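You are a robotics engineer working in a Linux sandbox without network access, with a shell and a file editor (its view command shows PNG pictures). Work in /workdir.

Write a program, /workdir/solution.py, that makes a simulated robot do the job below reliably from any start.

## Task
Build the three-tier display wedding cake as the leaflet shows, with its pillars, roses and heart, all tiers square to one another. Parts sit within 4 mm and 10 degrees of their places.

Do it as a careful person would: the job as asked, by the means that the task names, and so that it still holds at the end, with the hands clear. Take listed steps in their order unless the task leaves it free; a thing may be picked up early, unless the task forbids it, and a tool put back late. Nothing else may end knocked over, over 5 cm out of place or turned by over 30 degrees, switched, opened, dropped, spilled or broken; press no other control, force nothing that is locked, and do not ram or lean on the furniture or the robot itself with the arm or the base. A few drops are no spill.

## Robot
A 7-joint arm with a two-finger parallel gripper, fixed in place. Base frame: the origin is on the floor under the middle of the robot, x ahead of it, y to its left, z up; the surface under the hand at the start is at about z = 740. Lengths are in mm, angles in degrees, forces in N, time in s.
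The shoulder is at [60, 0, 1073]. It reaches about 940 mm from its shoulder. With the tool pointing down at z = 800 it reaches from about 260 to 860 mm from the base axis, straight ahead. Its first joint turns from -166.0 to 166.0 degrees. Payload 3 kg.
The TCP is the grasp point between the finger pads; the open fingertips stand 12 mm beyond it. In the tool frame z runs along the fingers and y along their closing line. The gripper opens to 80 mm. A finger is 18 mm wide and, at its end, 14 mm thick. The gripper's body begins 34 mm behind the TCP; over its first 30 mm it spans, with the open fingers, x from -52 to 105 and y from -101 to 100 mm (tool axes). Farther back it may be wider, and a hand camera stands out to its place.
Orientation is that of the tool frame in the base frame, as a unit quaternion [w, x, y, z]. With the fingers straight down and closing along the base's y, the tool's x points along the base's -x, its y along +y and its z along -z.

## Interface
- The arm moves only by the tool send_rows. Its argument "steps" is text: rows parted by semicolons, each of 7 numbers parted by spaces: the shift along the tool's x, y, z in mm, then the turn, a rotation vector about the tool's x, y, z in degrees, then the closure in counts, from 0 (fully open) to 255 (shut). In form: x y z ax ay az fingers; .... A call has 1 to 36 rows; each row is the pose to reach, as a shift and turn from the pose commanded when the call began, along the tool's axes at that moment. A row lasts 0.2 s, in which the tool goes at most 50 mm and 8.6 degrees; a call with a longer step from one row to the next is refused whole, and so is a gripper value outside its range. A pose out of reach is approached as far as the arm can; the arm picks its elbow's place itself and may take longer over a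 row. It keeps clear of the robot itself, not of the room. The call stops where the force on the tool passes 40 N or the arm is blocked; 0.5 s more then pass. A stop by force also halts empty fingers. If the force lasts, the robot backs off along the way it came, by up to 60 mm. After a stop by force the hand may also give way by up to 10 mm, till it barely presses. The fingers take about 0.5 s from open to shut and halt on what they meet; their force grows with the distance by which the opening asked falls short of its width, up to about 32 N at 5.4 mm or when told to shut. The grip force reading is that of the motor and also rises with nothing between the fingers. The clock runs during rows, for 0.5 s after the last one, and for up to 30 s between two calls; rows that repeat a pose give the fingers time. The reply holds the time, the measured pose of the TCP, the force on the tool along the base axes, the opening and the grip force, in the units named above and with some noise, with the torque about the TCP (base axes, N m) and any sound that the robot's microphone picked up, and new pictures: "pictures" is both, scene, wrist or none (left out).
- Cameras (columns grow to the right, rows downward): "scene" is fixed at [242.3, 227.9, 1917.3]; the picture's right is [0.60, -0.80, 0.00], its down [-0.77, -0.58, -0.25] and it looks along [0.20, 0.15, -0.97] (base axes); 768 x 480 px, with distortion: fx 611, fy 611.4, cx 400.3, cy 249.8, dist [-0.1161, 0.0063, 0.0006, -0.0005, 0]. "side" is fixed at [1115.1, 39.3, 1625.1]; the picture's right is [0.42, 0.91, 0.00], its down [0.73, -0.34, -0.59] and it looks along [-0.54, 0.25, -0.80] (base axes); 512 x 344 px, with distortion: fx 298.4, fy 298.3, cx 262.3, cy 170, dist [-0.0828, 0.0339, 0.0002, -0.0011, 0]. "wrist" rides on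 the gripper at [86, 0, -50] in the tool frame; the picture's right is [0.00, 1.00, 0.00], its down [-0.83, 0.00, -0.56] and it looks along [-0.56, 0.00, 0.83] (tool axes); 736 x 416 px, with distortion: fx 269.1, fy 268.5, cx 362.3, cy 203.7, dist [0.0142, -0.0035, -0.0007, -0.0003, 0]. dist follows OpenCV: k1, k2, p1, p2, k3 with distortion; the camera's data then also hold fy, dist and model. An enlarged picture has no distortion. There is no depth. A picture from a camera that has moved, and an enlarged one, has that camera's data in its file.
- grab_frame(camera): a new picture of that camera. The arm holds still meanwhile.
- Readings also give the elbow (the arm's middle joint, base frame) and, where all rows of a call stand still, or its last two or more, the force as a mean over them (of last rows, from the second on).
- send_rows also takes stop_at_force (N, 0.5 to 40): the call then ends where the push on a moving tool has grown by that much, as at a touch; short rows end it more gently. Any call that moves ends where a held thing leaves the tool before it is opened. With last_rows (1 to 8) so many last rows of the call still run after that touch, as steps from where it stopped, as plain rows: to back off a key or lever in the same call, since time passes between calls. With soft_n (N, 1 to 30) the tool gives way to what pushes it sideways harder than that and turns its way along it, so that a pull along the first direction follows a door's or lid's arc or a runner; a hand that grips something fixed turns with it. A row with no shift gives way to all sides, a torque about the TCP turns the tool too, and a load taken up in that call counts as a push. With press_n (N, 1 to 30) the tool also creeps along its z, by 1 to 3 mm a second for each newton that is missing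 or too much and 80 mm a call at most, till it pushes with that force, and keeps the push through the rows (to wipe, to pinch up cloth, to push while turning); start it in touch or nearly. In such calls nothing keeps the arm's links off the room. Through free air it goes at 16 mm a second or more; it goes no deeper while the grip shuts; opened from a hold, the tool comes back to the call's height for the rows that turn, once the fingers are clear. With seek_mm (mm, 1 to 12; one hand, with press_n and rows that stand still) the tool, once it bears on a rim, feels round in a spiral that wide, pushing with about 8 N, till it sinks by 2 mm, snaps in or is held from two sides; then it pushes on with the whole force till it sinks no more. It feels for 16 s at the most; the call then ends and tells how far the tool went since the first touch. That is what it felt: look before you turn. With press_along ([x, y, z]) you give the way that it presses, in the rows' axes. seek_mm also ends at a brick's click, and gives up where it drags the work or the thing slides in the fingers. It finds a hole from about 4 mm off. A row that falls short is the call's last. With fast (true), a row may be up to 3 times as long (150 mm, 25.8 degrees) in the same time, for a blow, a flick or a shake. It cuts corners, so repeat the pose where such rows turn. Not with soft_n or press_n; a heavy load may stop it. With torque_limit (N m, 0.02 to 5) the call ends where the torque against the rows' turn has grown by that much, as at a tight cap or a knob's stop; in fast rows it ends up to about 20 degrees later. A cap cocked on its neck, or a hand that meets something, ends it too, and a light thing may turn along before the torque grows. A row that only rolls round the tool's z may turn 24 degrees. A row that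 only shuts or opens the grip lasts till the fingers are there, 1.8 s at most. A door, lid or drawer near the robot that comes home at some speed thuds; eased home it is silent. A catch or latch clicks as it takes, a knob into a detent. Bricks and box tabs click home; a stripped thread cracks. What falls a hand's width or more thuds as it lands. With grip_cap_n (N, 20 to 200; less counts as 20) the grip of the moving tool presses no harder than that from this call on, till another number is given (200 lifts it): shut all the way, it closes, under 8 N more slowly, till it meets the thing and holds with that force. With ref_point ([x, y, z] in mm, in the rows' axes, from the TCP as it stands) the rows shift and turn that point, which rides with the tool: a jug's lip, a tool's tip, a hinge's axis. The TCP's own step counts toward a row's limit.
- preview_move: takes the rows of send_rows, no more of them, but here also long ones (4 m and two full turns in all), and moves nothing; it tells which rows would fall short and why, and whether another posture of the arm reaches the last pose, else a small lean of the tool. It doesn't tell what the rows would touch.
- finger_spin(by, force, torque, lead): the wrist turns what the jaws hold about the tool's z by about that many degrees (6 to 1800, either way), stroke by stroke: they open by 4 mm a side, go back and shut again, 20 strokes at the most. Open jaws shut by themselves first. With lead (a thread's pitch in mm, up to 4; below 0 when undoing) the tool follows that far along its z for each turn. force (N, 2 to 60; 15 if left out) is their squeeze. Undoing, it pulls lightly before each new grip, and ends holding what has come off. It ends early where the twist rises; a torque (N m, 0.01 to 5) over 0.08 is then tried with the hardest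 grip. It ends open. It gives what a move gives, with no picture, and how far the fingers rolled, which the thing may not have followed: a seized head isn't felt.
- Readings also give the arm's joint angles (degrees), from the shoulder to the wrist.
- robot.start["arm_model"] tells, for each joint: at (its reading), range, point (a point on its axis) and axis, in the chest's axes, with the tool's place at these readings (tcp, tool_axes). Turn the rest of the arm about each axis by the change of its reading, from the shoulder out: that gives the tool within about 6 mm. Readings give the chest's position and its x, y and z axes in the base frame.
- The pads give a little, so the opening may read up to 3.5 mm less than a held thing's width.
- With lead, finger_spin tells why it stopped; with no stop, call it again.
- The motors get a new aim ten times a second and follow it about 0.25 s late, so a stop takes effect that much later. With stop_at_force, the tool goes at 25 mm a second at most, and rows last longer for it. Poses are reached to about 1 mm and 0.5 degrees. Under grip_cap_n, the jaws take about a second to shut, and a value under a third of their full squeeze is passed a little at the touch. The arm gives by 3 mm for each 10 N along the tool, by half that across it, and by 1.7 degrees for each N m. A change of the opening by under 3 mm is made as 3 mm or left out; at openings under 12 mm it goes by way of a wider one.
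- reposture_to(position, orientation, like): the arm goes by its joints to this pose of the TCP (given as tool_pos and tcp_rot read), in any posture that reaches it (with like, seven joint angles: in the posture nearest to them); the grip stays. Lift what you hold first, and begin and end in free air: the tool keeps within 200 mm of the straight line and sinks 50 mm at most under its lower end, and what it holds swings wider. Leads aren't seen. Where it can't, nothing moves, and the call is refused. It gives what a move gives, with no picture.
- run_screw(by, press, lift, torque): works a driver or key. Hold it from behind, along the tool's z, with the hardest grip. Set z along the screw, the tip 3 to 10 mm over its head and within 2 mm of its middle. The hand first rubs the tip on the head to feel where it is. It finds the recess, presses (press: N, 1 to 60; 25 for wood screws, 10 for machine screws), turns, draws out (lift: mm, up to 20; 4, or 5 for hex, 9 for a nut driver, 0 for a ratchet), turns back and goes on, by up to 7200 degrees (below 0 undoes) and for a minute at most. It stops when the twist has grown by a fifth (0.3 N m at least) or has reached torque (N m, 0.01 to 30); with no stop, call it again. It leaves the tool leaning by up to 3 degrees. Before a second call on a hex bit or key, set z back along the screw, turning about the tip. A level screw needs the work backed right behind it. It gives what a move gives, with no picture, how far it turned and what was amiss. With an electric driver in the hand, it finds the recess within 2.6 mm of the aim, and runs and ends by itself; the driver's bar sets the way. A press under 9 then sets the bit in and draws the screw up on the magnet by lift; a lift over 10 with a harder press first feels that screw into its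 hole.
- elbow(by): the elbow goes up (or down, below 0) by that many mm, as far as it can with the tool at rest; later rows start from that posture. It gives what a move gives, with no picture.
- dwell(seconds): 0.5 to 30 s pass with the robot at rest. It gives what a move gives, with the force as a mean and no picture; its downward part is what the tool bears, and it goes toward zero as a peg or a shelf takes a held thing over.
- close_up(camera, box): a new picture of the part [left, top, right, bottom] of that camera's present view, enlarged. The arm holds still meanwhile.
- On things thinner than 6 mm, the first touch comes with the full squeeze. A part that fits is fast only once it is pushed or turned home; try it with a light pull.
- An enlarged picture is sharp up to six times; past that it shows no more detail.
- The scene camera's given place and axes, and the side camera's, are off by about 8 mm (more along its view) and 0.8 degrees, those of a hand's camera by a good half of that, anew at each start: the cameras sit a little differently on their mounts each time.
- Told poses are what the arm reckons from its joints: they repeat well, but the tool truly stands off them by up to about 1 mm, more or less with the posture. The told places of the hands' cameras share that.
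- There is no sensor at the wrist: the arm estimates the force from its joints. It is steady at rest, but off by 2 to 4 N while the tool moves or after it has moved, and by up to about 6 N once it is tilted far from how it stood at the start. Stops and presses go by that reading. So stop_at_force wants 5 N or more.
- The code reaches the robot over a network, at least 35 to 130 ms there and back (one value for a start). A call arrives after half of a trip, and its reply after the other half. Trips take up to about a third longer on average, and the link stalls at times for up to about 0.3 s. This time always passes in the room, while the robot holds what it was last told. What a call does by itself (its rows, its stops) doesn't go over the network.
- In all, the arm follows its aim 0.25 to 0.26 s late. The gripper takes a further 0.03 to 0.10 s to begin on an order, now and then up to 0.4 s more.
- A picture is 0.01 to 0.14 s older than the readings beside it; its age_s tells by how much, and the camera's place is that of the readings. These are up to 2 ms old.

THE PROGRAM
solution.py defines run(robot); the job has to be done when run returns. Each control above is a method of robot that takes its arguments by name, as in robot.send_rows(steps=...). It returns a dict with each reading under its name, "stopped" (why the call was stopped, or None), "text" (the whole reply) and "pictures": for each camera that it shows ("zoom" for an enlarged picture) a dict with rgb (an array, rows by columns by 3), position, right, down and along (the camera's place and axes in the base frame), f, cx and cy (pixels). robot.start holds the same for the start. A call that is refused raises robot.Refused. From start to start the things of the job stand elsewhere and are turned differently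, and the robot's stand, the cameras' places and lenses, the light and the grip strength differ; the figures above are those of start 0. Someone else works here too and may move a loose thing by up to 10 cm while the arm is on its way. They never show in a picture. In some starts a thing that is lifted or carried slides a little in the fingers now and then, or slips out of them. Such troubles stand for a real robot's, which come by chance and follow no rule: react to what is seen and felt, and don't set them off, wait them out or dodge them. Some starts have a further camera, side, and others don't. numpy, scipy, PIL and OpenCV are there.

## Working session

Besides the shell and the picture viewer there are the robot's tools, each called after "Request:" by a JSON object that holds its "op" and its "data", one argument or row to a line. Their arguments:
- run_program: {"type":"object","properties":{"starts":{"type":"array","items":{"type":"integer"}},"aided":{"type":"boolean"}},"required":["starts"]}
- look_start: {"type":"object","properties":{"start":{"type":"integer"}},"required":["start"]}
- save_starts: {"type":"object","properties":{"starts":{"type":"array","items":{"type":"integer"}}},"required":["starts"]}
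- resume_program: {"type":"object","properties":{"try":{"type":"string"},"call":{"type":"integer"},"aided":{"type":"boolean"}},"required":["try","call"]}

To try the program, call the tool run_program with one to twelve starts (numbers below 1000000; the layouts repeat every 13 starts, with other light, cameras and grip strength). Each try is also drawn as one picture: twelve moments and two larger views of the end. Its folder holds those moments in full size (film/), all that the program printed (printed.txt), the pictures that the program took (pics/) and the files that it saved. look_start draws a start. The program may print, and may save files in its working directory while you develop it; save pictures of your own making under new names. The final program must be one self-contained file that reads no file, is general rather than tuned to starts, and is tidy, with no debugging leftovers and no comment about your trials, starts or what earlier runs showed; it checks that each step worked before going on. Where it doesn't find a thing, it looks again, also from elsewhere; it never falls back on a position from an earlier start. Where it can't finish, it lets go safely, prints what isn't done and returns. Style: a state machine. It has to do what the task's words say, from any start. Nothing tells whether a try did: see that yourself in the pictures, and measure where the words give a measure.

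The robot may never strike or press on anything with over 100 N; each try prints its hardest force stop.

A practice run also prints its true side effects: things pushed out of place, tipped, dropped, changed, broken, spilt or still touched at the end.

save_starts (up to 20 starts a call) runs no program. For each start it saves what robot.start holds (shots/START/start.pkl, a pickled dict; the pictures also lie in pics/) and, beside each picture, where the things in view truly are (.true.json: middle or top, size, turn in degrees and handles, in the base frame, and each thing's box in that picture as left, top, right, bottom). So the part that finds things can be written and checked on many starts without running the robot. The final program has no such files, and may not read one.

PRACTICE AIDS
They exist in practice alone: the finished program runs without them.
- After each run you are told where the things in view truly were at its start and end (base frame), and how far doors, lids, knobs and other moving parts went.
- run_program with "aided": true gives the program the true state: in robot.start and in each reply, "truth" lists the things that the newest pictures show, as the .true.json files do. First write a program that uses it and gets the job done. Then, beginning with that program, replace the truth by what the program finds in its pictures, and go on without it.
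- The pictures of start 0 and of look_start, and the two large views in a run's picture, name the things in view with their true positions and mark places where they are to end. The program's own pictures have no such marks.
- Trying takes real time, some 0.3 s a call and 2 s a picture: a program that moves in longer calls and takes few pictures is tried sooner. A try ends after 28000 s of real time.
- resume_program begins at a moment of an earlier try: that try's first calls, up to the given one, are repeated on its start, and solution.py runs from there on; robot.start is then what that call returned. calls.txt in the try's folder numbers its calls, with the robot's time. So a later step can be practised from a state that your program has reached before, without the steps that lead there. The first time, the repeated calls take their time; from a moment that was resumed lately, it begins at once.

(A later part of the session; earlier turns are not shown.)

```bash
cd /workdir; cat src/b_vision.py
```

```text
# ------------------------------------------------------------------------------ vision

# How each colour stands out from its surroundings in (brightness, redness, blueness).
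CONTRAST = {"dark": (-1, 0, 0), "white": (0.6, 0, 1.5), "pink": (0, 1, 1.5), "red": (0, 1, 0.5),
            "green": (0, -2, -0.5), "gold": (0, 0, -1.5), "teal": (0, -2, 0), "brown": (-1, 1.5, 0),
            "wood": (0, 0.5, -1.5)}
# Each colour's (redness, blueness), less that of the table.
TINT = {"wood": (0, 0), "brown": (0.16, -0.08), "teal": (-0.36, 0.14), "white": (-0.12, 0.16), "pink": (0.35, 0.3),
        "red": (0.95, 0.4), "green": (-0.32, -0.24), "gold": (0.12, -0.55)}
# How far petals and leaves stray from their model.
ROUGHNESS = {"pink": 1.0, "red": 1.3, "green": 2.0}


def likeness(tints, colour):
    """From -1 to 1: how much nearer the tints are to this colour than to any other."""
    gaps = {name: length(tints - np.float32(tint)) for name, tint in TINT.items()}
    own = gaps.pop(colour)
    return np.clip((np.min(list(gaps.values()), 0) - own) / 0.1, -1, 1)


def hidden_from(eye, points, things, skip=None):
    """Which points have one of the things between them and the eye."""
    ways, reach = unit(eye - points), length(eye - points)
    blocked = np.zeros(len(points), bool)
    for thing in filter(None, things):
        start, way = transform(inverse(thing.pose), points), ways @ thing.pose[:3, :3]
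        for solid in thing.kind.body:
            run = np.clip(((solid.middle - start) * way).sum(1), 0, reach)
            near = np.flatnonzero(~blocked & (length(start + way * run[:, None] - solid.middle) < solid.radius))
            if solid is not skip and len(near):
                run = np.maximum(run[near] - solid.radius, 1.5)
                for _ in range(12):
                    gap = solid.distance(start[near] + way[near] * run[:, None])
                    blocked[near] |= gap < 0
                    run = np.minimum(run + np.maximum(gap, 1.5), reach[near])
    return blocked


class View:
    """A picture with its camera's pose, and the things that may hide others in it."""

    def __init__(self, picture, hand=None):
        self.told = shift(*picture["position"])
        axes = np.array([picture["right"], picture["down"], picture["along"]]).T
        self.told[:3, :3] = Rotation.from_matrix(axes).as_matrix()
        self.pose, self.hand = self.told, hand
        self.focal = np.array([picture["f"], picture.get("fy", picture["f"])])
        self.centre = np.array([picture["cx"], picture["cy"]])
        self.lens = picture.get("dist")
        self.rgb = np.asarray(picture["rgb"])
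        self.size = np.array(self.rgb.shape[1::-1])
        smooth = cv2.GaussianBlur(self.rgb.astype(np.float32), (0, 0), 0.7) + 12
        self.features = np.dstack([smooth.mean(2), np.log(smooth[..., 0] / smooth[..., 1]),
                                   np.log(smooth[..., 2] / smooth[..., 1])])

    @property
    def eye(self):
        return self.pose[:3, 3]

    def project(self, points, pose=None):
        local = transform(inverse(self.pose if pose is None else pose), points)
        ray = np.clip(local[..., :2] / np.maximum(local[..., 2:], 1), -1.6, 1.6)
        if self.lens is not None:
            k1, k2, p1, p2 = self.lens[:4]
            square = (ray ** 2).sum(-1, keepdims=True)
            ray = ray * (1 + k1 * square + k2 * square ** 2 + 2 * (ray @ [p2, p1])[..., None]) + square * [p2, p1]
        return ray * self.focal + self.centre

    def pixels_per_mm(self, points):
        return self.focal[0] / np.maximum((points - self.eye) @ self.pose[:3, 2], 1)

    def shows(self, pixels, margin=2):
        return ((pixels > margin) & (pixels < self.size - 1 - margin)).all(-1)

    def sample(self, pixels, image=None):
        image = self.features if image is None else image
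        return cv2.remap(image, pixels.astype(np.float32), None, cv2.INTER_LINEAR, borderMode=cv2.BORDER_REPLICATE)

    def heights(self, things):
        """For each pixel, the top of the highest thing or finger that it shows."""
        image = np.zeros(self.rgb.shape[:2], np.float32)
        pieces = [transform(thing.pose, solid.corners) for thing in filter(None, [*things, self.hand])
                  if thing.kind not in (TABLE, WALLS) for solid in thing.kind.body]
        for corners in sorted(pieces, key=lambda corners: corners[:, 2].max()):
            hull = cv2.convexHull(np.int32(np.round(self.project(corners))))
            cv2.fillConvexPoly(image, hull, corners[:, 2].max())
        return cv2.dilate(image, np.ones((5, 5)))

    def flatten(self, grid, things=()):
        """The features at the points of a grid, and where no finger or higher thing is in the way."""
        pixels = self.project(grid)
        return self.sample(pixels), self.shows(pixels) & (self.sample(pixels, self.heights(things)) < grid[..., 2])

    def outline(self, thing, others):
        """The thing's visible edge points, a row each: place and direction in its own frame,
        contrast and roughness."""
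        eye = transform(inverse(thing.pose), self.eye)
        rows = [np.zeros((0, 10))]
        for solid in thing.kind.solids:
            if solid.colour is None or solid.flat and transform(solid.back, eye)[2] < solid.z[0]:
                continue
            loop = solid.corners
            if not solid.flat:
                pixels = self.project(transform(thing.pose, loop)).astype(np.float32)
                loop = loop[cv2.convexHull(pixels, clockwise=True, returnPoints=False)[:, 0]]
            points, ways = along_loop(loop, max(1.2, np.ptp(loop, axis=0).max() / 30))
            keep = ~hidden_from(self.eye, transform(thing.pose, points), [thing], solid)
            for other in thing.kind.body:
                if other is not solid and not solid.flat:
                    keep &= other.distance(points) > 0.3
            look = np.tile([*CONTRAST[solid.colour], ROUGHNESS.get(solid.colour, 0)], (len(points), 1))
            rows.append(np.hstack([points, ways, look])[keep])
        rows = np.vstack(rows)
        points = transform(thing.pose, rows[:, :3])
        return rows[self.shows(self.project(points)) & ~hidden_from(self.eye, points, [*others, self.hand])]

    def find_edges(self, pose, outline, reach):
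        """Looks across the outline for the likeliest edges.  Gives their pixels, their normals,
        their merits from 0 to 1 and the picture's scale at each."""
        points, contrasts = transform(pose, outline[:, :3]), outline[:, None, 6:9]
        pixels, scale = self.project(points), self.pixels_per_mm(points)
        along = unit(self.project(transform(pose, outline[:, :3] + 0.1 * outline[:, 3:6])) - pixels)
        normals = along[:, ::-1] * [-1, 1]
        step = np.maximum(np.maximum(reach, 2 * outline[:, 9]) * scale / 12, 0.35)
        offsets = np.arange(-14, 15)
        lines = pixels[:, None] + normals[:, None] * (step[:, None] * offsets)[..., None]
        sideways = (along * np.maximum(0.4 * scale, 1)[:, None])[:, None]
        profile = np.mean([self.sample(lines + k * sideways) for k in (-1, -0.5, 0, 0.5, 1)], 0)
        change = (profile[:, :-2] - profile[:, 2:]) * np.maximum(1.2 / step, 1)[:, None, None]
        change[..., 0] /= profile[..., 0].mean(1, keepdims=True)
        change[outline[:, 9] > 0, :, 0] *= 0.2
        strength = np.maximum((change * contrasts).sum(2), 0) + 0.5 * length(change)
        before, here, after = strength[:, :-2], strength[:, 1:-1], strength[:, 2:]
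        merit = np.where((here >= before) & (here > after), here / (here + 0.2), 0)
        best = np.argmax(merit * np.exp(-0.5 * (offsets[2:-2] / 8) ** 2), 1)
        before, here, after, merit = (a[np.arange(len(best)), best] for a in (before, here, after, merit))
        between = np.clip(0.5 * (after - before) / np.maximum(2 * here - before - after, 1e-9), -1, 1)
        return pixels + normals * ((offsets[2:-2][best] + between) * step)[:, None], normals, merit, scale


def nudged(pose, change, frame):
    """The pose shifted by change[:3] and turned by change[3:], both in the frame."""
    return frame @ shift(*change[:3]) @ turn(*change[3:6]) @ inverse(frame) @ pose


def fit(thing, views, others, spread, reaches=(3, 1.5, 0.8), frame=None):
    """Fits a thing to the edges in the views, held near its pose by the spread of each of its six
    freedoms (in the frame, or else about its middle); a seventh lets rough outlines swell or shrink.
    Gives the pose and the share of its outline that lies on edges, NaN if too little of it shows."""
    change, spread = np.zeros(7), np.r_[spread, 1.0]
    frame = shift(*thing.middle) if frame is None else frame
    for reach in reaches:
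        trial = Thing(thing.kind, nudged(thing.pose, change, frame))
        outlines = [(view, view.outline(trial, others)) for view in views]
        seen = [(view, outline, *view.find_edges(trial.pose, outline, reach))
                for view, outline in outlines if len(outline) > 5]
        if sum(len(s[1]) for s in seen) < 20:
            return thing.pose, np.nan

        def misses(change):
            pose = nudged(thing.pose, change, frame)
            return np.concatenate([((view.project(transform(pose, outline[:, :3])) - found) * normals).sum(1) / scale
                                   + change[6] * (outline[:, 9] > 0)
                                   for view, outline, found, normals, _, scale in seen])

        merit = np.concatenate([s[4] for s in seen])
        grain = np.concatenate([np.maximum(np.maximum(reach / 5, s[1][:, 9]), 0.5 / s[5]) for s in seen])
        miss = base = misses(change)
        slopes, start = np.stack([(misses(change + 0.01 * step) - base) / 0.01 for step in np.eye(7)], 1), change
        for widen in (4, 2, 1, 1, 1, 1):
            weight = merit / ((widen * grain) ** 2 + miss ** 2) * min(1, 60 * len(seen) / len(miss))
            change = start + np.linalg.solve(slopes.T * weight @ slopes + np.diag(spread ** -2),
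                                             -slopes.T * weight @ base - start / spread ** 2)
            miss = base + slopes @ (change - start)
    worth = np.concatenate([np.where(s[1][:, 9] > 0, 0.4, 1) for s in seen])
    return nudged(thing.pose, change, frame), float(np.average((merit > 0.2) & (abs(miss) < 2.5 * grain), weights=worth))


def level_grid(area, size, cell):
    """Points that cover a level rectangle about the pose area."""
    x, y = np.meshgrid(*(np.arange(-side / 2, side / 2, cell) for side in size))
    return transform(area, np.stack([x, y, np.zeros_like(x)], -1)).astype(np.float32)


def find_level(kind, views, area, size, cell, turns):
    """Matches a kind's flat marks all over a rectangle of its support: the best few scores with their poses."""
    marks = [solid for solid in kind.solids if solid.flat]
    height = marks[0].corners[:, 2].min()
    grid = level_grid(area @ shift(z=height), size, cell)
    slopes, count = np.zeros((2, *grid.shape[:2]), np.float32), np.zeros(grid.shape[:2], np.float32)
    for view in views:
        image, counts = view.flatten(grid)
        image[..., 0] = np.log(image[..., 0])
        image = cv2.GaussianBlur(image @ np.float32(CONTRAST[marks[0].colour]), (0, 0), 1.2)
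        slope = np.array(np.gradient(image)[::-1])
        slopes += counts * slope / (np.hypot(*slope) + 0.02)
        count += counts
    slopes /= count + 0.5
    points, normals = [], []
    for mark in marks:
        point, way = along_loop(mark.corners, cell)
        level = point[:, 2] < height + 2
        points.append(point[level])
        normals.append(np.cross(UP, way[level]) * (-1 if mark.colour == "dark" else 1))
    points, normals = np.vstack(points), np.vstack(normals)
    reach = int(length(points[:, :2]).max() / cell) + 1
    best, yaws = np.zeros_like(count), np.zeros_like(count)
    for yaw in turns:
        columns, rows = np.round(transform(turn(z=yaw), points)[:, :2] / cell).astype(int).T + reach
        score = 0
        for slope, part in zip(slopes, transform(turn(z=yaw), normals).T):
            kernel = np.zeros((2 * reach + 1,) * 2, np.float32)
            np.add.at(kernel, (rows, columns), part / len(points))
            score = score + cv2.filter2D(slope, -1, kernel, borderType=cv2.BORDER_CONSTANT)
        yaws[score > best], best = yaw, np.maximum(best, score)
    return [(score, placed(area @ turn(z=yaws[peak]), grid[peak] - height * UP))
            for score, peak in peaks(best, grid, 6 * cell, 4)]


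def peaks(scores, grid, spacing, count):
    """The highest scores on a grid that lie so far apart, each with its index."""
    for _ in range(count):
        peak = np.unravel_index(scores.argmax(), scores.shape)
        yield float(scores[peak]), peak
        scores = scores * (length(grid[..., :2] - grid[peak][:2]) > spacing)


def first(pair):
    return pair[0]


def best_fit(kind, found, views, others, spread, reaches):
    """Of the scored poses, the one that a kind fits best, and its share of edges."""
    best = 0, None, 0
    for score, pose in found:
        if score > max(0.2, 0.6 * max(found, key=first)[0]):
            pose, share = fit(Thing(kind, pose), views, others, spread, reaches)
            best = max(best, (np.nan_to_num(share) + score, pose, share), key=first)
    return best[1:]


def match(kind, views, others, table_tint, poses, offsets):
    """Scores a part's colours and outline in each of the poses (all with the same middle),
    shifted by each of the offsets.  A perfect match in all views scores about 1."""
    middle = transform(poses[0], kind.middle)
    solids = [solid for solid in kind.body if solid.colour]
    colours = sorted({solid.colour for solid in solids})
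    cell = kind.radius / 24
    slack = int(1.3 * length(offsets).max() / cell) + 2
    scores, area = np.zeros((len(poses), len(offsets))), 0
    for view in views:
        plane = placed(view.pose, middle)
        back, depth = inverse(view.pose), (middle - view.eye) @ view.pose[:3, 2]

        def cells(points):
            local = transform(back, points)
            return (local[..., :2] * depth / local[..., 2:] - transform(back, middle)[:2]) / cell

        grid = level_grid(plane, [(64 + 2 * slack) * cell] * 2, cell)
        pixels = view.project(grid)
        blur = max(0.4 * cell * view.pixels_per_mm(middle), 0.3)
        image = view.sample(pixels, cv2.GaussianBlur(view.features, (0, 0), blur))
        image[..., 0] = np.log(image[..., 0])
        edges = length(np.hypot(*np.gradient(image, axis=(0, 1))))
        edges = cv2.GaussianBlur(edges / (edges + 0.04), (0, 0), 0.7)
        layers = np.dstack([likeness(image[..., 1:] - table_tint, colour) for colour in colours]
                           + [2 * (edges - edges.mean())])
        higher = [thing for thing in others if thing.corners[:, 2].max() > middle[2]]
        lifted = (grid + 12 * unit(view.eye - grid)).reshape(-1, 3)
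        layers[hidden_from(view.eye, lifted, [*higher, view.hand]).reshape(grid.shape[:2]) | ~view.shows(pixels)] = 0
        columns, rows = np.clip(np.round(cells(middle + offsets)).astype(int) + slack, 0, 2 * slack).T
        for index, pose in enumerate(poses):
            labels, rise = np.zeros((64, 64), np.uint8), transform(inverse(pose), view.eye)[2]
            for solid in sorted(solids, key=lambda solid: -abs(solid.middle[2] - rise)):
                hull = cv2.convexHull(np.int32(16 * (cells(transform(pose, solid.corners)) + 32)))
                cv2.fillConvexPoly(labels, hull, 1 + colours.index(solid.colour), shift=4)
            rim = (labels > 0) & (cv2.erode(labels, np.ones((2, 2))) == 0)
            template = np.dstack([labels == 1 + k for k in range(len(colours))] + [rim]).astype(np.float32)
            scores[index] += cv2.matchTemplate(layers.astype(np.float32), template, cv2.TM_CCORR)[rows, columns]
            area += np.count_nonzero(labels) / len(poses)
    return scores / area


def lattice(reach, step):
    """Points of a cubic grid within a ball."""
    line = np.arange(-(reach // step), reach // step + 1) * step
    points = np.stack(np.meshgrid(line, line, line), -1).reshape(-1, 3)
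    return points[length(points) <= reach]


def find_loose(kind, views, others, table_tint, near):
    """The pose of a small part that lies any way round near a point, its match and its share of edges."""
    rank = np.arange(160) + 0.5
    poses = [turn(z=137.508 * k) @ turn(y=np.degrees(np.arccos(1 - k / 80))) @ turn(z=roll)
             for k in rank for roll in (range(0, 180, 36) if kind.square else [0])]
    offsets = lattice(kind.radius, kind.radius / 12)
    tweaks = [turn(*way) for way in lattice(12, 6 if kind.square else 4.5) if kind.square or way[2] == 0]
    centred = shift(*-kind.middle)
    scores = match(kind, views, others, table_tint, [shift(*near) @ pose @ centred for pose in poses], offsets)
    results = []
    for index in np.argsort(-scores.max(1)):
        if all(angle_between(poses[index][:3, 2], other[0][:3, 2]) > 35 for other in results):
            middle, fine = near + offsets[scores[index].argmax()], lattice(kind.radius / 6, kind.radius / 24)
            trials = [shift(*middle) @ poses[index] @ tweak @ centred for tweak in tweaks]
            score = match(kind, views, others, table_tint, trials, fine)
            trial, offset = np.unravel_index(score.argmax(), score.shape)
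            pose, share = fit(Thing(kind, shift(*fine[offset]) @ trials[trial]), views, others, (2, 2, 2, 6, 6, 6))
            results.append((pose, score.max(), np.nan_to_num(share)))
            if len(results) == 3:
                break
    return max(results, key=lambda result: result[1] + result[2])
```

```bash
cd /workdir; cat src/c_arm.py src/e_plan.py
```

```text
# --------------------------------------------------------------------------------- arm

GRIP_FORCE = 20


class Trouble(Exception):
    """A move or a check did not go as planned."""


def hand_pose(state):
    """The tool's pose from its position, its lean about the base's x and y, and its yaw."""
    return shift(*state[:3]) @ turn(*state[3:5]) @ turn(z=state[5]) @ DOWNWARD


def hand_state(pose):
    lean = swing(-UP, pose[:3, 2])
    return np.r_[pose[:3, 3], rotation_vector(lean)[:2], bearing((inverse(lean) @ pose @ DOWNWARD)[:3, 0])]


def lean_of(pose):
    return 180 - tilt(pose)


class Arm:
    """The robot's readings, kinematics and moves."""

    # Balls that cover the forearm: how far back from the wrist, how far to its side, and the radius.
    FOREARM = np.array([(0, 0, 60), (0, 80, 58), (65, 95, 42), (130, 85, 44), (190, 45, 56), (260, 0, 64), (340, 0, 85)])

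    def __init__(self, robot):
        self.robot, start = robot, robot.start
        model, chest = start["arm_model"], shift(*start["chest position"])
        chest[:3, :3] = np.array(start["chest axes"]).T
        self.zero, self.limits = np.array(model["at"]), np.array(model["range"])
        self.points, self.axes = transform(chest, model["point"]), unit(np.array(model["axis"]) @ chest[:3, :3].T)
        self.tool = shift(*model["tcp"])
        self.tool[:3, :3] = Rotation.from_matrix(np.array(model["tool_axes"]).T).as_matrix()
        self.tool = chest @ self.tool
        self.closure = 0
        self.read(start)

    def read(self, reply):
        w, x, y, z = reply["tcp_rot"]
        self.pose = shift(*reply["tool_pos"])
        self.pose[:3, :3] = Rotation.from_quat([x, y, z, w]).as_matrix()
        self.joints, self.opening = np.array(reply["joint angles"]), reply["gripper_width"]
        self.force = np.array(reply["ft_force"])

    def frames(self, joints):
        """The tool's pose, and a point and the direction of each joint's axis."""
        pose, points, axes = np.eye(4), [], []
        for point, axis, angle in zip(self.points, self.axes, joints - self.zero):
            points.append(transform(pose, point))
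            axes.append(pose[:3, :3] @ axis)
            step = turn(*axis * angle)
            step[:3, 3] = point - step[:3, :3] @ point
            pose = pose @ step
        return pose @ self.tool, np.array(points), np.array(axes)

    def solve(self, joints, goal, rounds, margin, raise_elbow=0.0):
        """The joints at the goal, reached by least motion; None if out of reach or near a limit."""
        for _ in range(rounds):
            pose, points, axes = self.frames(joints)
            error = np.r_[(goal - pose)[:3, 3] / 300, cv2.Rodrigues(goal[:3, :3] @ pose[:3, :3].T)[0][:, 0]]
            if length(error) < 0.003:
                free = np.minimum(joints - self.limits[:, 0], self.limits[:, 1] - joints)
                return joints if free.min() > margin and joints[3] > 22 + margin else None
            slopes = np.vstack([np.cross(axes, pose[:3, 3] - points).T / 300, axes.T])
            undo = slopes.T @ np.linalg.inv(slopes @ slopes.T + 1e-4 * np.eye(6))
            wish = -raise_elbow * joints[2] * np.eye(7)[2]
            step = np.degrees(undo @ error) + wish - undo @ slopes @ wish
            joints = joints + step * min(1, 20 / abs(step).max())
        return None

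    def posture(self, goal):
        """The joints at the goal with the elbow up, or None."""
        heading, (low, high) = bearing(goal[:3, 3]), self.limits[6]
        roll = (heading - hand_state(goal)[5] - (low + high) / 2 + 180) % 360 + (low + high) / 2 - 180
        return self.solve(np.array([heading, 10, 0, 115, 0, 55, roll]), goal, 20, 14, 1.0)

    def link_clearances(self, postures, things):
        """For each posture, how far the wrist, the forearm and the elbow stay from the things."""
        centres = []
        for joints in postures:
            pose, points, axes = self.frames(joints)
            centres += [*transform(pose, [(0, 0, -200), (0, 0, -245)]),
                        *points[5] + self.FOREARM[:, :2] @ [-axes[4], axes[5]]]
        gaps = np.min([thing.distance(np.array(centres)) for thing in things], 0)
        return (gaps.reshape(len(postures), -1) - [62, 58, *self.FOREARM[:, 2]]).min(1)

    @staticmethod
    def detours(start, end, middle_of_table):
        """Corners for the way between two states of the hand: first low and plain ones, then any."""
        yield []
        top = max(start[2], end[2])
        for height in top + np.array([0, 35, 75, 130, 200]):
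            first, last = np.r_[start[:2], height, start[3:]], np.r_[end[:2], height, end[3:]]
            middle = (first[:3] + last[:3]) / 2
            inner = np.r_[unit(unit(middle[:2]) + unit(middle_of_table[:2])) * 500, height]
            for via in ([], [np.r_[middle, start[3:]]], [np.r_[middle, end[3:]]],
                        [np.r_[inner, 0, 0, start[5]], np.r_[inner, 0, 0, end[5]]]):
                yield [first, *via, last]
        draw = np.random.default_rng(0).uniform
        for extra in range(60):
            height = top + draw(0, 60 + 4 * extra)
            first, last = (np.r_[state[:2], draw(state[2], min(height, state[2] + 200)), state[3:]] for state in (start, end))
            yield [first, *(np.r_[unit(state[:2]) * draw(430, max(430, length(state[:2]))), height,
                                  state[3:5] * draw(), state[5]] for state in (start, end)), last]

    def route(self, goal, things, skin):
        """Legs of closely spaced poses that lead to the goal clear of the things; or None."""
        start, end = hand_state(self.pose), hand_state(goal)
        goal_joints = self.posture(goal)
        if goal_joints is None:
            return None
        rolled = (goal_joints - self.joints) @ [1, 0, 0, 0, 0, 0, -1]
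        end[5] += 360 * round((start[5] + rolled - end[5]) / 360)
        ends = clearances([self.pose, goal], skin, things, 15) - 1.5
        for detour in self.detours(start, end, things[0].middle):
            corners = [start, *detour, end]
            legs = [np.linspace(a, b, 3 * int(np.ceil(max(length((b - a)[:3]) / 39, (length((b - a)[3:5])
                    + abs(b - a)[5]) / 7.8, 1e-3))) + 1)[1:] for a, b in zip(corners, corners[1:])
                    if abs(b - a).max() > 0 or not detour]
            states = np.vstack([start, *legs])
            run = np.cumsum(length(np.diff(states, axis=0) * [1, 1, 0, 2, 2, 2]))
            wanted = np.minimum(np.minimum(ends[0] + 0.1 * run, ends[1] + 0.1 * (run[-1] - run)), 14)
            poses = [hand_pose(state) for state in states[1:]]
            if (clearances(poses, skin, things, 15) >= wanted).all() and self.can_follow(poses[2::3], goal_joints, things):
                return [[hand_pose(state) for state in leg[2::3]] for leg in legs]
        return None

    def can_follow(self, poses, goal_joints, things):
        """Whether the arm gets through the poses with its links clear and its wrist not turned over."""
        postures = [self.joints]
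        for pose in poses:
            postures.append(self.solve(postures[-1], pose, 6, 3))
            if postures[-1] is None:
                return False
        gaps = self.link_clearances(postures, things)
        return gaps.min() >= min(12, gaps[0] - 3) and abs(postures[-1] - goal_joints)[4] < 80

    def follow(self, poses, **options):
        """Goes through the poses, a row each.  False if the robot stopped on the way."""
        for first in range(0, len(poses), 36):
            steps = [inverse(self.pose) @ pose for pose in poses[first:first + 36]]
            rows = [" ".join(f"{value:.2f}" for value in (*step[:3, 3], *rotation_vector(step))) + f" {self.closure}"
                    for step in steps]
            reply = self.robot.send_rows(steps=";".join(rows), **options)
            self.read(reply)
            if reply["stopped"]:
                return False
        return True

    def glide(self, goal, step=25.0, rest=1, **options):
        """Goes straight to the goal, in rows of that many mm."""
        way, spin = (goal - self.pose)[:3, 3], rotation_vector(goal @ inverse(self.pose))
        count = int(max(length(way) / step, length(spin) / min(step, 7))) + 1
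        shares = np.minimum(np.arange(1, count + rest + 1) / count, 1)
        return self.follow([placed(turn(*spin * share) @ self.pose, self.pose[:3, 3] + way * share)
                            for share in shares], **options)

    def rise(self, height, step=25.0, **options):
        return self.glide(shift(z=height) @ self.pose, step, **options)

    def settle(self, goal):
        """Corrects the pose till the tool stands at the goal."""
        for _ in range(4):
            miss = inverse(self.pose) @ goal
            if length(miss[:3, 3]) < 0.35 and length(rotation_vector(miss)) < 0.3:
                break
            if not self.glide(goal, 8):
                raise Trouble("the arm was stopped")

    def unwind(self, things, skin):
        """Rises into free air and takes the usual posture there."""
        for _ in range(6):
            joints = self.posture(hand_pose(hand_state(self.pose) * (1, 1, 1, 0, 0, 1)))
            if joints is None or abs(joints - self.joints).max() < 30:
                return
            postures = np.linspace(self.joints, joints, 20)
            poses = [self.frames(posture)[0] for posture in postures]
            if min(*clearances(poses, skin, things, 70), *self.link_clearances(postures, things)) >= 70:
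                x, y, z, w = Rotation.from_matrix(poses[-1][:3, :3]).as_quat().tolist()
                self.read(self.robot.reposture_to(position=poses[-1][:3, 3].tolist(), orientation=[w, x, y, z],
                                                  like=joints.tolist()))
                return
            self.rise(45, 8, stop_at_force=15)

    def travel(self, goal, things, skin):
        """Goes to the goal round the things.  False if there is no way."""
        usual = self.posture(self.pose)
        if abs(self.joints[2]) > 15 and usual is not None and self.link_clearances([usual], things)[0] > 20:
            self.read(self.robot.elbow(by=200))
        legs = self.route(goal, things, skin)
        if legs is None:
            self.unwind(things, skin)
            legs = self.route(goal, things, skin)
        if legs and not self.follow([pose for leg in legs for pose in leg + leg[-1:]] + [goal]):
            raise Trouble("the arm was stopped on its way")
        return legs is not None

    def open_to(self, width):
        self.closure = int(np.clip(round(255 * (1 - width / 80)), 0, 255))
        self.follow([self.pose] * 4, grip_cap_n=GRIP_FORCE)


# ---------------------------------------------------------------------------- planning

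SPARE_OPENING = 11      # how much wider than the part the fingers come and go
HOVER = 55              # height over the grasp for the last look


@dataclass
class Choice:
    """A pose of the tool with what it costs; for setting down, also the part's pose and its seat."""
    cost: float
    tool: np.ndarray
    grip: Grip = None
    part: np.ndarray = None
    seat: Seat = None
    rest: tuple = None      # off a seat: the free spot, and the yaw and tilt that the part comes to rest with
    floor: float = None     # and that spot's height


def level_roll(pose):
    """The pose of a round part, rolled about its axis till its y is level."""
    return pose @ turn(z=-np.degrees(np.arctan2(-pose[2, 1], pose[2, 0])) if tilt(pose) % 180 > 0.01 else 0)


class Planner:
    """Chooses how to take a part and where to put it.  A part that can't go straight to the cake
    goes by way of a hole in the rack, or is laid down where it can be taken better."""

    def __init__(self, bench, thing, margin=1.3, to_come=()):
        self.bench, self.arm, self.kind, self.margin = bench, bench.arm, thing.kind, margin
        self.others = [*bench.without(thing), *to_come]
        self.seats = bench.free_seats(thing.kind) + [thing.seat] * bool(thing.seat)
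        self.placings, self.outlooks = {}, {}

    def rank(self, choices, grip, own=()):
        """Those choices that leave the hand room, by their cost with that of crowding and leaning."""
        choices = [choice for choice in choices if lean_of(choice.tool) < self.kind.most_lean]
        if not choices:
            return []
        tools = np.array([choice.tool for choice in choices])
        tips = clearances(tools, fingers(round(grip.width + SPARE_OPENING)).skin, self.others, 4)
        palm, free = np.zeros(len(choices)), tips > self.margin
        if free.any():
            palm[free] = clearances(tools[free], PALM.skin, [*self.others, *own], 14)
        ranked = []
        for choice, tip_gap, palm_gap in zip(choices, tips, palm):
            if palm_gap > self.margin:
                twist = angle_between(-choice.tool[:2, 0], choice.tool[:2, 3])
                choice.cost += 4 / tip_gap - 1 + 0.7 * (14 / palm_gap - 1) + lean_of(choice.tool) / 45 + twist / 250
                ranked.append(choice)
        return sorted(ranked, key=lambda choice: choice.cost)

    def strain(self, tool):
        """What it costs the arm to get there straight down from the hover; infinite if it can't."""
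        postures = [self.arm.posture(shift(z=height) @ tool) for height in (0, HOVER)]
        if (any(joints is None for joints in postures) or self.arm.link_clearances(postures, self.others).min() < 15
                or clearances([shift(z=height) @ tool for height in (15, 30, HOVER)], PALM.skin, self.others, 2).min() < 1):
            return np.inf
        return max(15 - postures[0][5], 0) / 20 + max(45 - postures[0][3], 0) / 20

    def picks(self, pose):
        """The ways to grasp the part where it is, best first."""
        pose, ranked = pose if self.kind.square else level_roll(pose), []
        for grip in self.kind.grips:
            choices = []
            for roll in grip.rolls:
                straight = pose @ shift(*grip.point) @ turn(x=90 * grip.by_ends) @ turn(z=roll) @ DOWNWARD
                if grip.by_ends and abs(straight[2, 1]) < 0.45:
                    straight = placed(swing(straight[:3, 1], straight[:3, 1] * (1, 1, 0)) @ straight, straight[:3, 3])
                for slant in np.arange(-180, 180, 5) if abs(straight[2, 1]) < 0.36 else []:
                    tool = straight @ turn(y=slant)
                    for rise in (0, 3, 6, 7.5, 9, 11) if abs(slant) <= grip.most_slant and tool[2, 2] < -0.5 else []:
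                        if rise <= grip.most_rise and abs(rise * tool[2, 0]) < 8.1 and abs(rise * tool[2, 2]) < 9.1:
                            cost = rise / 7 + 4 * abs(tool[2, 1]) + 3 * grip.by_ends
                            choices.append(Choice(cost, shift(z=rise) @ tool, grip, pose))
            ranked += self.rank(choices, grip, [Thing(self.kind, pose)])
        return sorted(ranked, key=lambda choice: choice.cost)

    def seatings(self, hold, grip, rack):
        """The ways to put the part, held so, into a seat."""
        choices = []
        slant = np.degrees(np.arctan2(hold[0, 2], -hold[2, 2]))
        for seat in self.seats if angle_between(hold[:3, 2], -UP) < self.kind.most_lean else []:
            if seat.on_cake or rack:
                for yaw in QUARTERS if self.kind.square else range(0, 360, 15):
                    part = seat.pose @ turn(z=yaw)
                    if self.kind is HEART and abs(part[:3, 1] @ self.bench.one(TABLE).pose[:3, 1]) < 0.7:
                        continue
                    cost = abs(slant - grip.best_slant) / 30 + (0 if seat.on_cake else 5)
                    choices.append(Choice(cost, part @ inverse(hold), grip, part, seat))
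        return self.rank(choices, grip)

    @cached_property
    def free_spots(self):
        """Level places off the cake with room for the part, the handiest first."""
        grid = self.bench.surface(10, self.others)
        kernel = cv2.getStructuringElement(cv2.MORPH_ELLIPSE, (2 * int(self.kind.radius / 10 + 1.5) + 1,) * 2)
        level = cv2.morphologyEx(np.pad(grid[..., 2], 1), cv2.MORPH_GRADIENT, kernel)[1:-1, 1:-1] < 1.5
        level &= grid[..., 2] < self.bench.one(TABLE).pose[2, 3] + 9
        room = cv2.distanceTransform(np.pad(np.uint8(level), 1), cv2.DIST_L2, 3)[1:-1, 1:-1]
        points, room = grid[level], room[level]
        spots = []
        for point in points[np.argsort(abs(length(points[:, :2]) - 560) - 40 * np.minimum(room, 5))]:
            if len(spots) < 8 and all(length(point - spot) > 70 for spot in spots):
                spots.append(point)
        return spots

    def resting(self, index, yaw, rest, lean=0.0):
        """The part's pose on a free spot, leaning that much from how it comes to rest."""
        pose = turn(z=yaw) @ lying(self.kind, rest + lean)
        return shift(*self.free_spots[index] - UP * transform(pose, self.kind.corners)[:, 2].min()) @ pose

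    def layings(self, hold, grip, rests):
        """The ways to lay the part, held so, on a free spot; each with how it comes to rest."""
        choices = []
        for index, rest, yaw in product(range(len(self.free_spots)), rests, range(0, 360, 30)):
            for lean in (0, 8, -8, 16) if 0 < rest < 180 else (0,):
                part = self.resting(index, yaw, rest, lean)
                if self.kind.square:
                    parts = [part, part @ turn(z=180)]
                else:
                    down = transform(inverse(placed(part, 0)), -UP)
                    parts = [part @ turn(z=bearing(down) - bearing(hold[2, :3])) if rest < 180 else part]
                choices += [Choice(abs(lean) / 6 + index / 8, part @ inverse(hold), grip, part, None,
                                   (index, yaw * (rest < 180), rest), self.free_spots[index][2]) for part in parts]
        return self.rank(choices, grip)

    def placing(self, hold, grip, layings, rack=True):
        """The best way to put down the part, held so, that gets it into a seat after so many
        layings; or None."""
        if not self.kind.square:
            hold = hold @ turn(z=bearing(hold[2, :3] if grip.by_ends else hold[1, :3]))
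        key = (grip, layings, rack, *np.round(hold[:3].ravel() * np.tile([25, 25, 25, 0.7], 3)))
        if key not in self.placings:
            found = []
            for choice in self.layings(hold, grip, self.kind.rests[:layings]) if layings else self.seatings(hold, grip, rack):
                if len(found) > 3 or any(other.cost <= choice.cost for other in found):
                    break
                if self.outlook(choice, layings) < np.inf:
                    choice.cost += self.outlook(choice, layings) / 2 + self.strain(choice.tool)
                    found += [choice] * bool(choice.cost < np.inf)
            self.placings[key] = min(found, key=lambda choice: choice.cost, default=None)
        return self.placings[key]

    def outlook(self, choice, layings):
        """What it costs to go on from where the choice leaves the part."""
        if layings and (choice.rest, layings) not in self.outlooks:
            self.outlooks[choice.rest, layings] = self.search(self.resting(*choice.rest), layings - 1)[0]
        return self.outlooks[choice.rest, layings] if layings else 0

    def search(self, pose, layings, rack=True):
        """The cost of the best grasp of the part at this pose, and that grasp."""
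        found, holds = [], set()
        for pick in self.picks(pose):
            if len(found) > (2 if layings else 20) or any(cost <= pick.cost for cost, _ in found):
                break
            hold = inverse(pick.tool) @ pick.part
            key = (pick.grip, *np.round(hold[:3, 2] * 25), *np.round(hold[:3, 3] * 0.7))
            if key in holds or not (layings or angle_between(hold[:3, 2], -UP) < self.kind.most_lean):
                continue
            strain = self.strain(pick.tool)
            if strain < np.inf:
                holds.add(key)
                placing = self.placing(hold, pick.grip, layings, rack)
                if placing:
                    found.append((pick.cost + strain + placing.cost, pick))
        return min(found, key=first, default=(np.inf, None))

    def any_pick(self, thing):
        """The handiest grasp, wherever the part can go from there; or None."""
        return next((pick for pick in self.picks(thing.pose) if self.strain(pick.tool) < np.inf), None)

    def best_pick(self, thing):
        """The grasp that gets the part to the cake with the fewest layings; or None."""
        for layings in range(len(self.kind.rests) + 1):
            pick = self.search(thing.pose, layings, thing.seat is None and tilt(thing.pose) > 20)[1]
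            if pick:
                return pick
        return self.any_pick(thing)

    def best_placing(self, hold, grip, aside):
        """Where to put the held part, or None.  With aside at 1 it stays off the cake, at 2 also off the rack."""
        seats = self.seats
        self.seats = [seat for seat in seats if aside < (1 if seat.on_cake else 2)]
        placing, self.seats, self.placings = self.placing(hold, grip, 0), seats, {}
        for layings in range(1, len(self.kind.rests) + 1):
            placing = placing or self.placing(hold, grip, layings)
        return placing or next((choice for rest in (*self.kind.rests, 0) for choice in self.layings(hold, grip, [rest])
                                if self.strain(choice.tool) < np.inf), None)
```

```bash
cd /workdir; cat src/d_bench.py
```

```text
# ---------------------------------------------------------------------- the workbench

TABLE_HEIGHT = 740
REACH = 980

# How far a fit may stray in x, y, z and in the turns about them.
STANDING = (4, 4, 0.15, 0.03, 0.03, 3)
SEATED = (2, 2, 0.7, 0.7, 0.7, 3)
RESTING = (4, 4, 3, 1, 1, 3)
LOOSE = (3, 3, 3, 6, 6, 6)
IN_PLACE = (1, 1, 0.3, 0.1, 0.1, 0.5)
OVERVIEWS = [(-170, 0), (-100, 60), (-250, -60), (60, 0)]   # depth on the table, and the hand's yaw


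def nearest_quarter(pose, reference):
    """Of the four poses that a square thing looks alike in, the one nearest to the reference."""
    return min((pose @ turn(z=yaw) for yaw in QUARTERS), key=lambda p: angle_between(p[:3, 0], reference[:3, 0]))


def lying(kind, rest):
    """A part's pose about its middle when it is tipped toward x by that angle."""
    return turn(y=rest) @ turn(z=90 * (kind is HEART)) @ shift(*-kind.middle)


class Bench:
    """What is known of the table and the things on it, and the looking that keeps it true."""

    def __init__(self, robot, arm):
        self.robot, self.arm = robot, arm
        self.wide = View(robot.start["pictures"]["wrist"])
        self.mount = inverse(arm.pose) @ self.wide.told     # the camera in the tool frame
        self.mount_error, self.offset = np.eye(4), np.zeros(3)
        self.things, self.seats, self.table_tint = [], [], None

    @property
    def calibrated(self):
        return self.table_tint is not None

    def all(self, kind):
        return [thing for thing in self.things if thing.kind is kind]

    def one(self, kind):
        return self.all(kind)[0]

    def without(self, *things):
        return [thing for thing in self.things if thing not in things]

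    def free_seats(self, kind):
        """The empty seats for a kind; those on the cake count once their holder is built in."""
        return [seat for seat in self.seats if seat.kind is kind and all(t.seat is not seat for t in self.things)
                and (seat.holder.seat or not seat.holder.kind.grips)]

    def cake_before(self, kind):
        """The parts that will stand on the cake when a kind's turn comes."""
        things = self.all(BOTTOM_TIER)
        for part, holder, points in takewhile(lambda step: step[0] is not kind, STEPS):
            base = next(thing for thing in things if thing.kind is holder)
            things += [Thing(part, base.pose @ shift(*point)) for point in points]
        return things[1:]

    def move(self, thing, pose):
        """Notes a thing's new pose; what is seated on it goes along."""
        for other in self.things:
            if other.seat and other.seat.holder is thing:
                self.move(other, pose @ inverse(thing.pose) @ other.pose)
        thing.pose = pose

    def seat_of(self, thing):
        """The seat that the thing is home in, if any."""
        for seat in [thing.seat] * bool(thing.seat) + self.free_seats(thing.kind):
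            miss = inverse(seat.pose) @ thing.pose
            rough = any(colour in ROUGHNESS for colour in thing.kind.colours)
            askew = seat.on_cake and thing.kind.square and abs((bearing(miss[:3, 0]) + 45) % 90 - 45) > 5
            if length(miss[:3, 3]) < (2.6 + 0.7 * rough if seat.on_cake else 4.5) and tilt(miss) < 5 + 5 * rough and not askew:
                return seat
        return None

    def surface(self, cell, things):
        """A grid over the table, laid on top of the things."""
        grid = level_grid(self.one(TABLE).pose, TABLE_SIZE, cell)
        for thing in things:
            for solid in thing.kind.body if thing.kind not in (TABLE, WALLS) else []:
                corners = transform(thing.pose, solid.corners)
                mask = np.zeros(grid.shape[:2], np.uint8)
                cells = (transform(inverse(self.one(TABLE).pose), corners)[:, :2] + np.array(TABLE_SIZE) / 2) / cell
                cv2.fillConvexPoly(mask, cv2.convexHull(np.int32(np.round(cells))), 1)
                grid[..., 2] = np.maximum(grid[..., 2], mask * corners[:, 2].max())
        return grid

    # ---- taking pictures

    def corrected(self, view):
        view.pose = shift(*-self.offset) @ view.told @ self.mount_error
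        return view

    def picture(self, points=None):
        """A picture from the hand, enlarged on the points if any are given."""
        hand = Thing(fingers(round(self.arm.opening)), self.arm.pose)
        if points is not None:
            pixels = self.wide.project(points, self.arm.pose @ self.mount @ self.mount_error)
            size = self.wide.size
            half = np.clip((np.ptp(pixels, axis=0) / size).max(), 1 / 6, 1) * size / 2
            middle = np.clip((pixels.min(0) + pixels.max(0)) / 2, half, size - half)
            if half[0] < 0.45 * size[0]:
                frame = [int(round(value)) for value in (*(middle - half), *(middle + half))]
                return self.corrected(View(self.robot.close_up(camera="wrist", box=frame)["pictures"]["zoom"], hand))
        return self.corrected(View(self.robot.grab_frame(camera="wrist")["pictures"]["wrist"], hand))

    def close_up(self, thing, spare=10):
        """A picture enlarged on the thing and that many mm round it."""
        return self.picture((thing.corners[::5, None] + lattice(spare, spare)).reshape(-1, 3))

    def look_round(self, thing):
        """Close pictures of a thing from several sides."""
        views = []
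        for yaw, slant in ((0, 30), (-60, 0), (60, 0)):
            if self.face(thing.middle, 160 + 0.7 * thing.kind.radius, yaw, slant, [thing], views):
                views.append(self.close_up(thing, 25))
        return views

    def travel(self, goal, load=None):
        """Goes to the goal, if there is a way; load is the held thing, with its pose in the tool frame."""
        skin = hand_skin(self.arm.opening)
        if load is not None:
            skin = np.vstack([skin, transform(load.pose, load.kind.skin)])
        return self.arm.travel(goal, self.things, skin)

    def face(self, target, distance, yaw=0, slant=25, ignore=(), taken=()):
        """Points the camera at the target, as near to the yaw (from straight out) and the slant as
        reach, room and a clear sight allow, and from another side than the views taken.  False if it can't."""
        options = []
        for option_yaw, option_slant, extra in product(range(-90, 181, 30), (-15, 0, 15, 30), (0, 70, 160)):
            pose = turn(z=bearing(target) + option_yaw) @ DOWNWARD @ turn(y=option_slant)
            camera = pose @ self.mount
            eye = target - camera[:3, 2] * (distance + extra)
            alike = sum(angle_between(eye - target, view.eye - target) < 22 for view in taken)
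            options.append((abs(option_yaw - yaw) / 45 + abs(option_slant - slant) / 15 + extra / 50 + 4 * alike,
                            placed(pose, eye - camera[:3, 3]), eye))
        gaps = clearances([option[1] for option in options], hand_skin(80), self.things, 30)
        options = sorted((option for option, gap in zip(options, gaps) if gap > 25), key=first)
        probes, best = target + np.vstack([np.eye(3), -np.eye(3)[:2]]) * 10, []
        for cost, pose, eye in options:
            if len(best) == 3 and cost >= best[-1][0]:
                break
            joints = self.arm.posture(pose)
            if joints is not None and self.arm.link_clearances([joints], self.things)[0] > 30:
                cost += 8 * hidden_from(eye, probes, self.without(*ignore)).mean() + max(50 - joints[3], 20 - joints[5], 0) / 10
                best = sorted([*best, (cost, pose)], key=first)[:3]
        return any(self.travel(pose) for _, pose in best)

    # ---- the first survey

    def find_table(self):
        for camera in ("scene", "side", "scene"):
            if camera in self.robot.start["pictures"]:
                view = View(self.robot.grab_frame(camera=camera)["pictures"][camera])
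                area = shift(*self.arm.pose[:2, 3], TABLE_HEIGHT)
                found = find_level(TABLE, [view], area, (2400, 2400), 8, np.arange(0, 180, 1.5))
                pose, share = best_fit(TABLE, found, [view], [], (20, 20, 1, 0.05, 0.05, 2), (25, 15, 8))
                if share > 0.5:
                    pose = pose if pose[:3, 1] @ pose[:3, 3] > 0 else pose @ turn(z=180)
                    self.things = [Thing(TABLE, pose), Thing(WALLS, pose)]
                    return
        raise Trouble("the table was not found")

    def take_overviews(self, depth, yaw):
        views = []
        spots = [transform(self.one(TABLE).pose, (x, depth, 0)) for x in (-340, 0, 340)]
        for spot in sorted(spots, key=lambda spot: length(spot - min(spots[::2], key=lambda end: length(
                end - self.arm.pose[:3, 3])))):
            if self.face(spot, 430, yaw, 20, self.things):
                views.append(self.picture())
        return views

    def calibrate(self, cake):
        """Finds how the camera truly sits on the hand, from the bottom tier seen from many sides."""
        views, poses = [], []
        marks = np.array([(x, y, 74.0) for x, y in corners_at(69) + sides_at(72)])
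        for yaw, slant, distance in ((0, 30, 230), (-75, 15, 230), (0, -15, 260), (75, 15, 210), (150, 0, 240)):
            self.face(transform(cake.pose, (0, 0, 74)), distance, yaw, slant, [cake])
            self.arm.follow([self.arm.pose] * 2)
            views.append(self.picture(transform(cake.pose, marks * (1.6, 1.6, 1))))
            poses.append(self.arm.pose)
        system = np.vstack([np.hstack([pose[:3, :3], np.eye(3)]) for pose in poses])
        solution = np.linalg.lstsq(system, np.concatenate([view.told[:3, 3] - pose[:3, 3]
                                                           for view, pose in zip(views, poses)]), rcond=None)[0]
        self.mount, self.offset = placed(self.mount, solution[:3]), solution[3:]
        for rough in (True, False, False):
            seen = []
            for view in map(self.corrected, views):
                pose = max((find_level(cake.kind, [view], cake.pose @ shift(z=height), (300, 300), 1.5, range(-6, 7, 2))[0]
                            for height in range(-18, 19, 6)), key=first)[1] if rough else cake.pose
                pose, share = fit(Thing(cake.kind, pose), [view], [], (6, 6, 10, 2, 2, 2),
                                  (6, 4, 2, 1) if rough else (1.5, 0.8))
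                if share > 0.4:
                    seen.append((view, view.project(transform(pose, marks))))
            if len(seen) < 3:
                raise Trouble("the bottom tier was not seen well enough")

            def unpack(values):
                return (shift(*values[:3]) @ turn(z=values[3]) @ placed(cake.pose, 0),
                        shift(*values[4:7]) @ turn(*values[7:]))

            def misses(values):
                pose, error = unpack(values)
                points = transform(pose, marks)
                return np.concatenate([((view.project(points, shift(*-self.offset) @ view.told @ error) - pixels)
                                        / view.pixels_per_mm(points)[:, None]).ravel() for view, pixels in seen])

            result = least_squares(misses, np.r_[cake.pose[:3, 3], np.zeros(7)], loss="soft_l1", f_scale=0.3)
            cake.pose, self.mount_error = unpack(result.x)
        if np.median(abs(result.fun)) > 0.8:
            raise Trouble("the camera could not be calibrated")
        self.things[:2] = [Thing(thing.kind, placed(thing.pose, np.r_[thing.pose[:2, 3], cake.pose[2, 3]]))
                           for thing in self.things[:2]]

    def start_survey(self):
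        """Finds the table and the bottom tier and calibrates the camera.  Gives the overviews."""
        self.find_table()
        for depth, yaw in OVERVIEWS:
            views = self.take_overviews(depth, yaw)
            score, pose = find_level(BOTTOM_TIER, views, self.one(TABLE).pose, TABLE_SIZE, 3, range(-45, 45, 3))[0]
            if score > 0.3:
                break
        else:
            raise Trouble("the bottom tier was not found")
        self.things.append(Thing(BOTTOM_TIER, pose))
        self.calibrate(self.things[-1])
        views = [self.corrected(view) for view in views] + self.take_overviews(*OVERVIEWS[1])
        pose, _ = fit(self.one(TABLE), views, [], (15, 15, 0.01, 0.001, 0.001, 2), (20, 12, 6))
        self.one(TABLE).pose = self.one(WALLS).pose = pose
        grid = level_grid(pose, np.array(TABLE_SIZE) - 60, 10)
        self.table_tint = np.median(np.vstack([image[counts] for image, counts in
                                               (view.flatten(grid) for view in views)]), 0)[1:]
        return views

    # ---- finding things

    def sight(self, thing, views, spread, reaches=(3, 1.5, 0.8)):
        """Fits a thing near its pose.  Gives whether it is there (None if it doesn't show) and its pose."""
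        others = self.without(thing)
        pose, share = fit(thing, views, others, spread, reaches)
        if np.isnan(share):
            return None, pose
        if share > 0.42 and thing.kind.colours not in ((), ("white",)):
            return bool(match(thing.kind, views, others, self.table_tint, [pose], np.zeros((1, 3)))[0, 0] > 0.2), pose
        return share > 0.42, pose

    def confirm(self, thing, views, spread, reaches=(3, 1.5, 0.8)):
        """As sight, but notes the pose of a thing that is there."""
        there, pose = self.sight(thing, views, spread, reaches)
        if there:
            self.move(thing, pose)
        return there

    def find_large(self, kind, views):
        """Looks for a thing that stands level on the table, or for a part on the mat or something higher."""
        table, known = self.one(TABLE).pose, self.all(kind)
        turns = np.arange(-60, 60, 2) if kind is LEAFLET else np.arange(-45, 45, 3)
        for heights in ((8, 0), (74, 32)) if kind.grips else ((0,),):
            found = [one for height in heights
                     for one in find_level(kind, views, table @ shift(z=height), (1200, 720), 2.5, turns)]
            pose, share = best_fit(kind, found, views, self.without(*known), RESTING if kind.grips else STANDING, (6, 3, 1.5))
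            if share > 0.45:
                if known:
                    self.move(known[0], nearest_quarter(pose, known[0].pose) if kind.square else pose)
                else:
                    self.things.append(Thing(kind, pose))
                return True
        return False

    def read_rack(self):
        """Measures the rack and finds which way round it stands, from what is in it.  Gives the views."""
        rack = self.one(RACK)
        views = self.look_round(rack)
        self.confirm(rack, views, STANDING, (12, 6, 3, 1.5))

        def support(pose):
            return np.nansum([fit(Thing(kind, pose @ shift(*point)), views, [rack], SEATED, (3, 1.5))[1]
                              for kind, point in RACK_HOLES if kind.colours == ("white",)])

        if all(seat.on_cake for seat in self.seats):
            rack.pose = max((rack.pose @ turn(z=yaw) for yaw in QUARTERS), key=support)
            self.seats += [Seat(kind, rack, point) for kind, point in RACK_HOLES]
        return views

    def find_seated(self, kind, views):
        for seat in self.free_seats(kind):
            for yaw in range(0, 180, 20) if kind.square else [0]:
                thing = Thing(kind, seat.pose @ turn(z=yaw), seat)
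                if self.confirm(thing, views, SEATED[:5] + (8,)) and self.seat_of(thing) is seat:
                    self.things.append(thing)
                    break

    def spots(self, kind, views):
        """Points within reach where a small part's colours show and no known thing accounts for them, best first."""
        cell, best, heights, table = 4, 0, 0, self.one(TABLE).pose
        ground = self.surface(cell, [thing for thing in self.things if not thing.kind.colours])
        alike = [thing for thing in self.things if any(solid.colour in kind.colours for solid in thing.kind.solids)]
        for height in (10, 25, 42):
            grid, total, count = ground + np.float32(UP * height), 0, 0.4
            for view in views:
                image, counts = view.flatten(grid, self.things)
                behind = view.eye + (grid - view.eye) * (view.eye[2] - table[2, 3]) / (view.eye[2] - grid[..., 2:])
                counts &= (abs(transform(inverse(table), behind)[..., :2]) < np.array(TABLE_SIZE) / 2 - 8).all(-1)
                counts &= view.sample(view.project(grid), view.heights(alike)) == 0
                like = np.max([likeness(image[..., 1:] - self.table_tint, colour) for colour in kind.colours], 0)
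                total = total + cv2.GaussianBlur(np.float32(counts & (like > 0.2)), (0, 0), 1.7)
                count = count + cv2.GaussianBlur(np.float32(counts), (0, 0), 1.7)
            heights = np.where(total / count > best, height, heights)
            best = np.maximum(best, total / count)
        best[length(ground[..., :2]) > REACH] = 0
        if kind is HEART:
            board = abs(ground[..., 2] - self.one(BOTTOM_TIER).pose[2, 3] - 10) < 1
            best[cv2.dilate(np.uint8(board), np.ones((5, 5))) > 0] *= 0.4
        return [ground[peak] + UP * heights[peak] for score, peak in peaks(best, ground, 28, 8) if score > 0.22]

    def lay_flat(self, thing, views):
        """Corrects the pose of a heart that lies on its face: it has only one way to do so."""
        if thing.kind is HEART and abs(tilt(thing.pose) - HEART.rests[0]) < 7 and abs(thing.pose[2, 0]) < 0.2:
            pose = shift(*thing.middle) @ turn(z=bearing(thing.pose[:3, 2])) @ lying(HEART, HEART.rests[0])
            low = transform(pose, HEART.corners)[:, 2].min()
            gap = min(other.distance(np.r_[thing.middle[:2], low][None])[0] for other in self.without(thing))
            if gap < 3:
                thing.pose = fit(Thing(HEART, shift(z=-gap) @ pose), views, self.without(thing), STANDING)[0]

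    def inspect(self, kind, spot):
        """Looks closely at a spot for a small part, and notes the part if it is there."""
        thing = Thing(kind, shift(*spot - kind.middle))
        views = self.look_round(thing)
        if len(views) < 2:
            return None
        thing.pose, score, share = find_loose(kind, views, self.things, self.table_tint, spot)
        if score < 0.35 or share < 0.6 or any(length(other.middle - thing.middle) < 15
                                              for other in self.things if other.kind.colours):
            return None
        self.lay_flat(thing, views)
        thing.seat = self.seat_of(thing)
        self.things.append(thing)
        return thing

    def locate(self, thing):
        """Measures a thing from several sides.  If it isn't about where it was, it is forgotten."""
        views = self.look_round(thing)
        if not (thing.kind.colours and views):
            there = self.confirm(thing, views, RESTING, (6, 3, 1.5, 0.8))
        else:
            there, pose = self.sight(thing, views, LOOSE)
            if not there or fit(Thing(thing.kind, pose), views, self.without(thing), LOOSE, (0.8,))[1] < 0.75:
                found, score, share = find_loose(thing.kind, views, self.without(thing), self.table_tint, thing.middle)
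                if score > 0.35 and share > 0.6:
                    there, pose = True, found
            thing.pose = pose
            self.lay_flat(thing, views)
        if there:
            thing.seat = self.seat_of(thing)
        else:
            self.things.remove(thing)
        return bool(there)

    def check_holder(self, seat, views, held):
        """Measures what a held part is about to go into, as far as the part leaves it in sight."""
        holder = seat.holder
        pose, share = fit(holder, views, [*self.without(holder), held], (2, 2, 0.3, 0.1, 0.1, 0.7))
        if share > 0.42:
            self.move(holder, pose)
        elif share < 0.2 and held.kind.colours:
            raise Trouble(f"the {holder.kind.name} has moved")

    def take_stock(self, views, wanted):
        """Checks all known things in the views, and looks for those of the wanted kinds that are missing."""
        for kind in LARGE:
            known = self.all(kind)
            if known and (known[0].seat or self.sight(known[0], views, IN_PLACE)[0] is not False):
                continue
            if not self.find_large(kind, views) and kind.grips:
                self.things = self.without(*known)
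        views = views + self.read_rack() if self.all(RACK) else views
        for kind, holder, points in STEPS:
            for thing in self.all(holder):
                if not any(seat.kind is kind and seat.holder is thing for seat in self.seats):
                    self.seats = [seat for seat in self.seats if seat.kind is not kind or not seat.on_cake]
                    self.seats += [Seat(kind, thing, point) for point in points]
        small = [(kind, len(points)) for kind, _, points in STEPS if kind.colours and kind in wanted]
        self.things = self.without(*[thing for thing in self.things if thing.kind.colours and not thing.built_in
                                     and self.sight(thing, views, SEATED)[0] is False])
        for kind, count in small:
            if len(self.all(kind)) < count:
                self.find_seated(kind, views)
        for kind, count in small:
            for spot in self.spots(kind, views)[:count + 3] if len(self.all(kind)) < count else []:
                if len(self.all(kind)) < count and all(thing.distance(spot[None])[0] > 5 for thing in self.all(kind)):
                    self.inspect(kind, spot)
```

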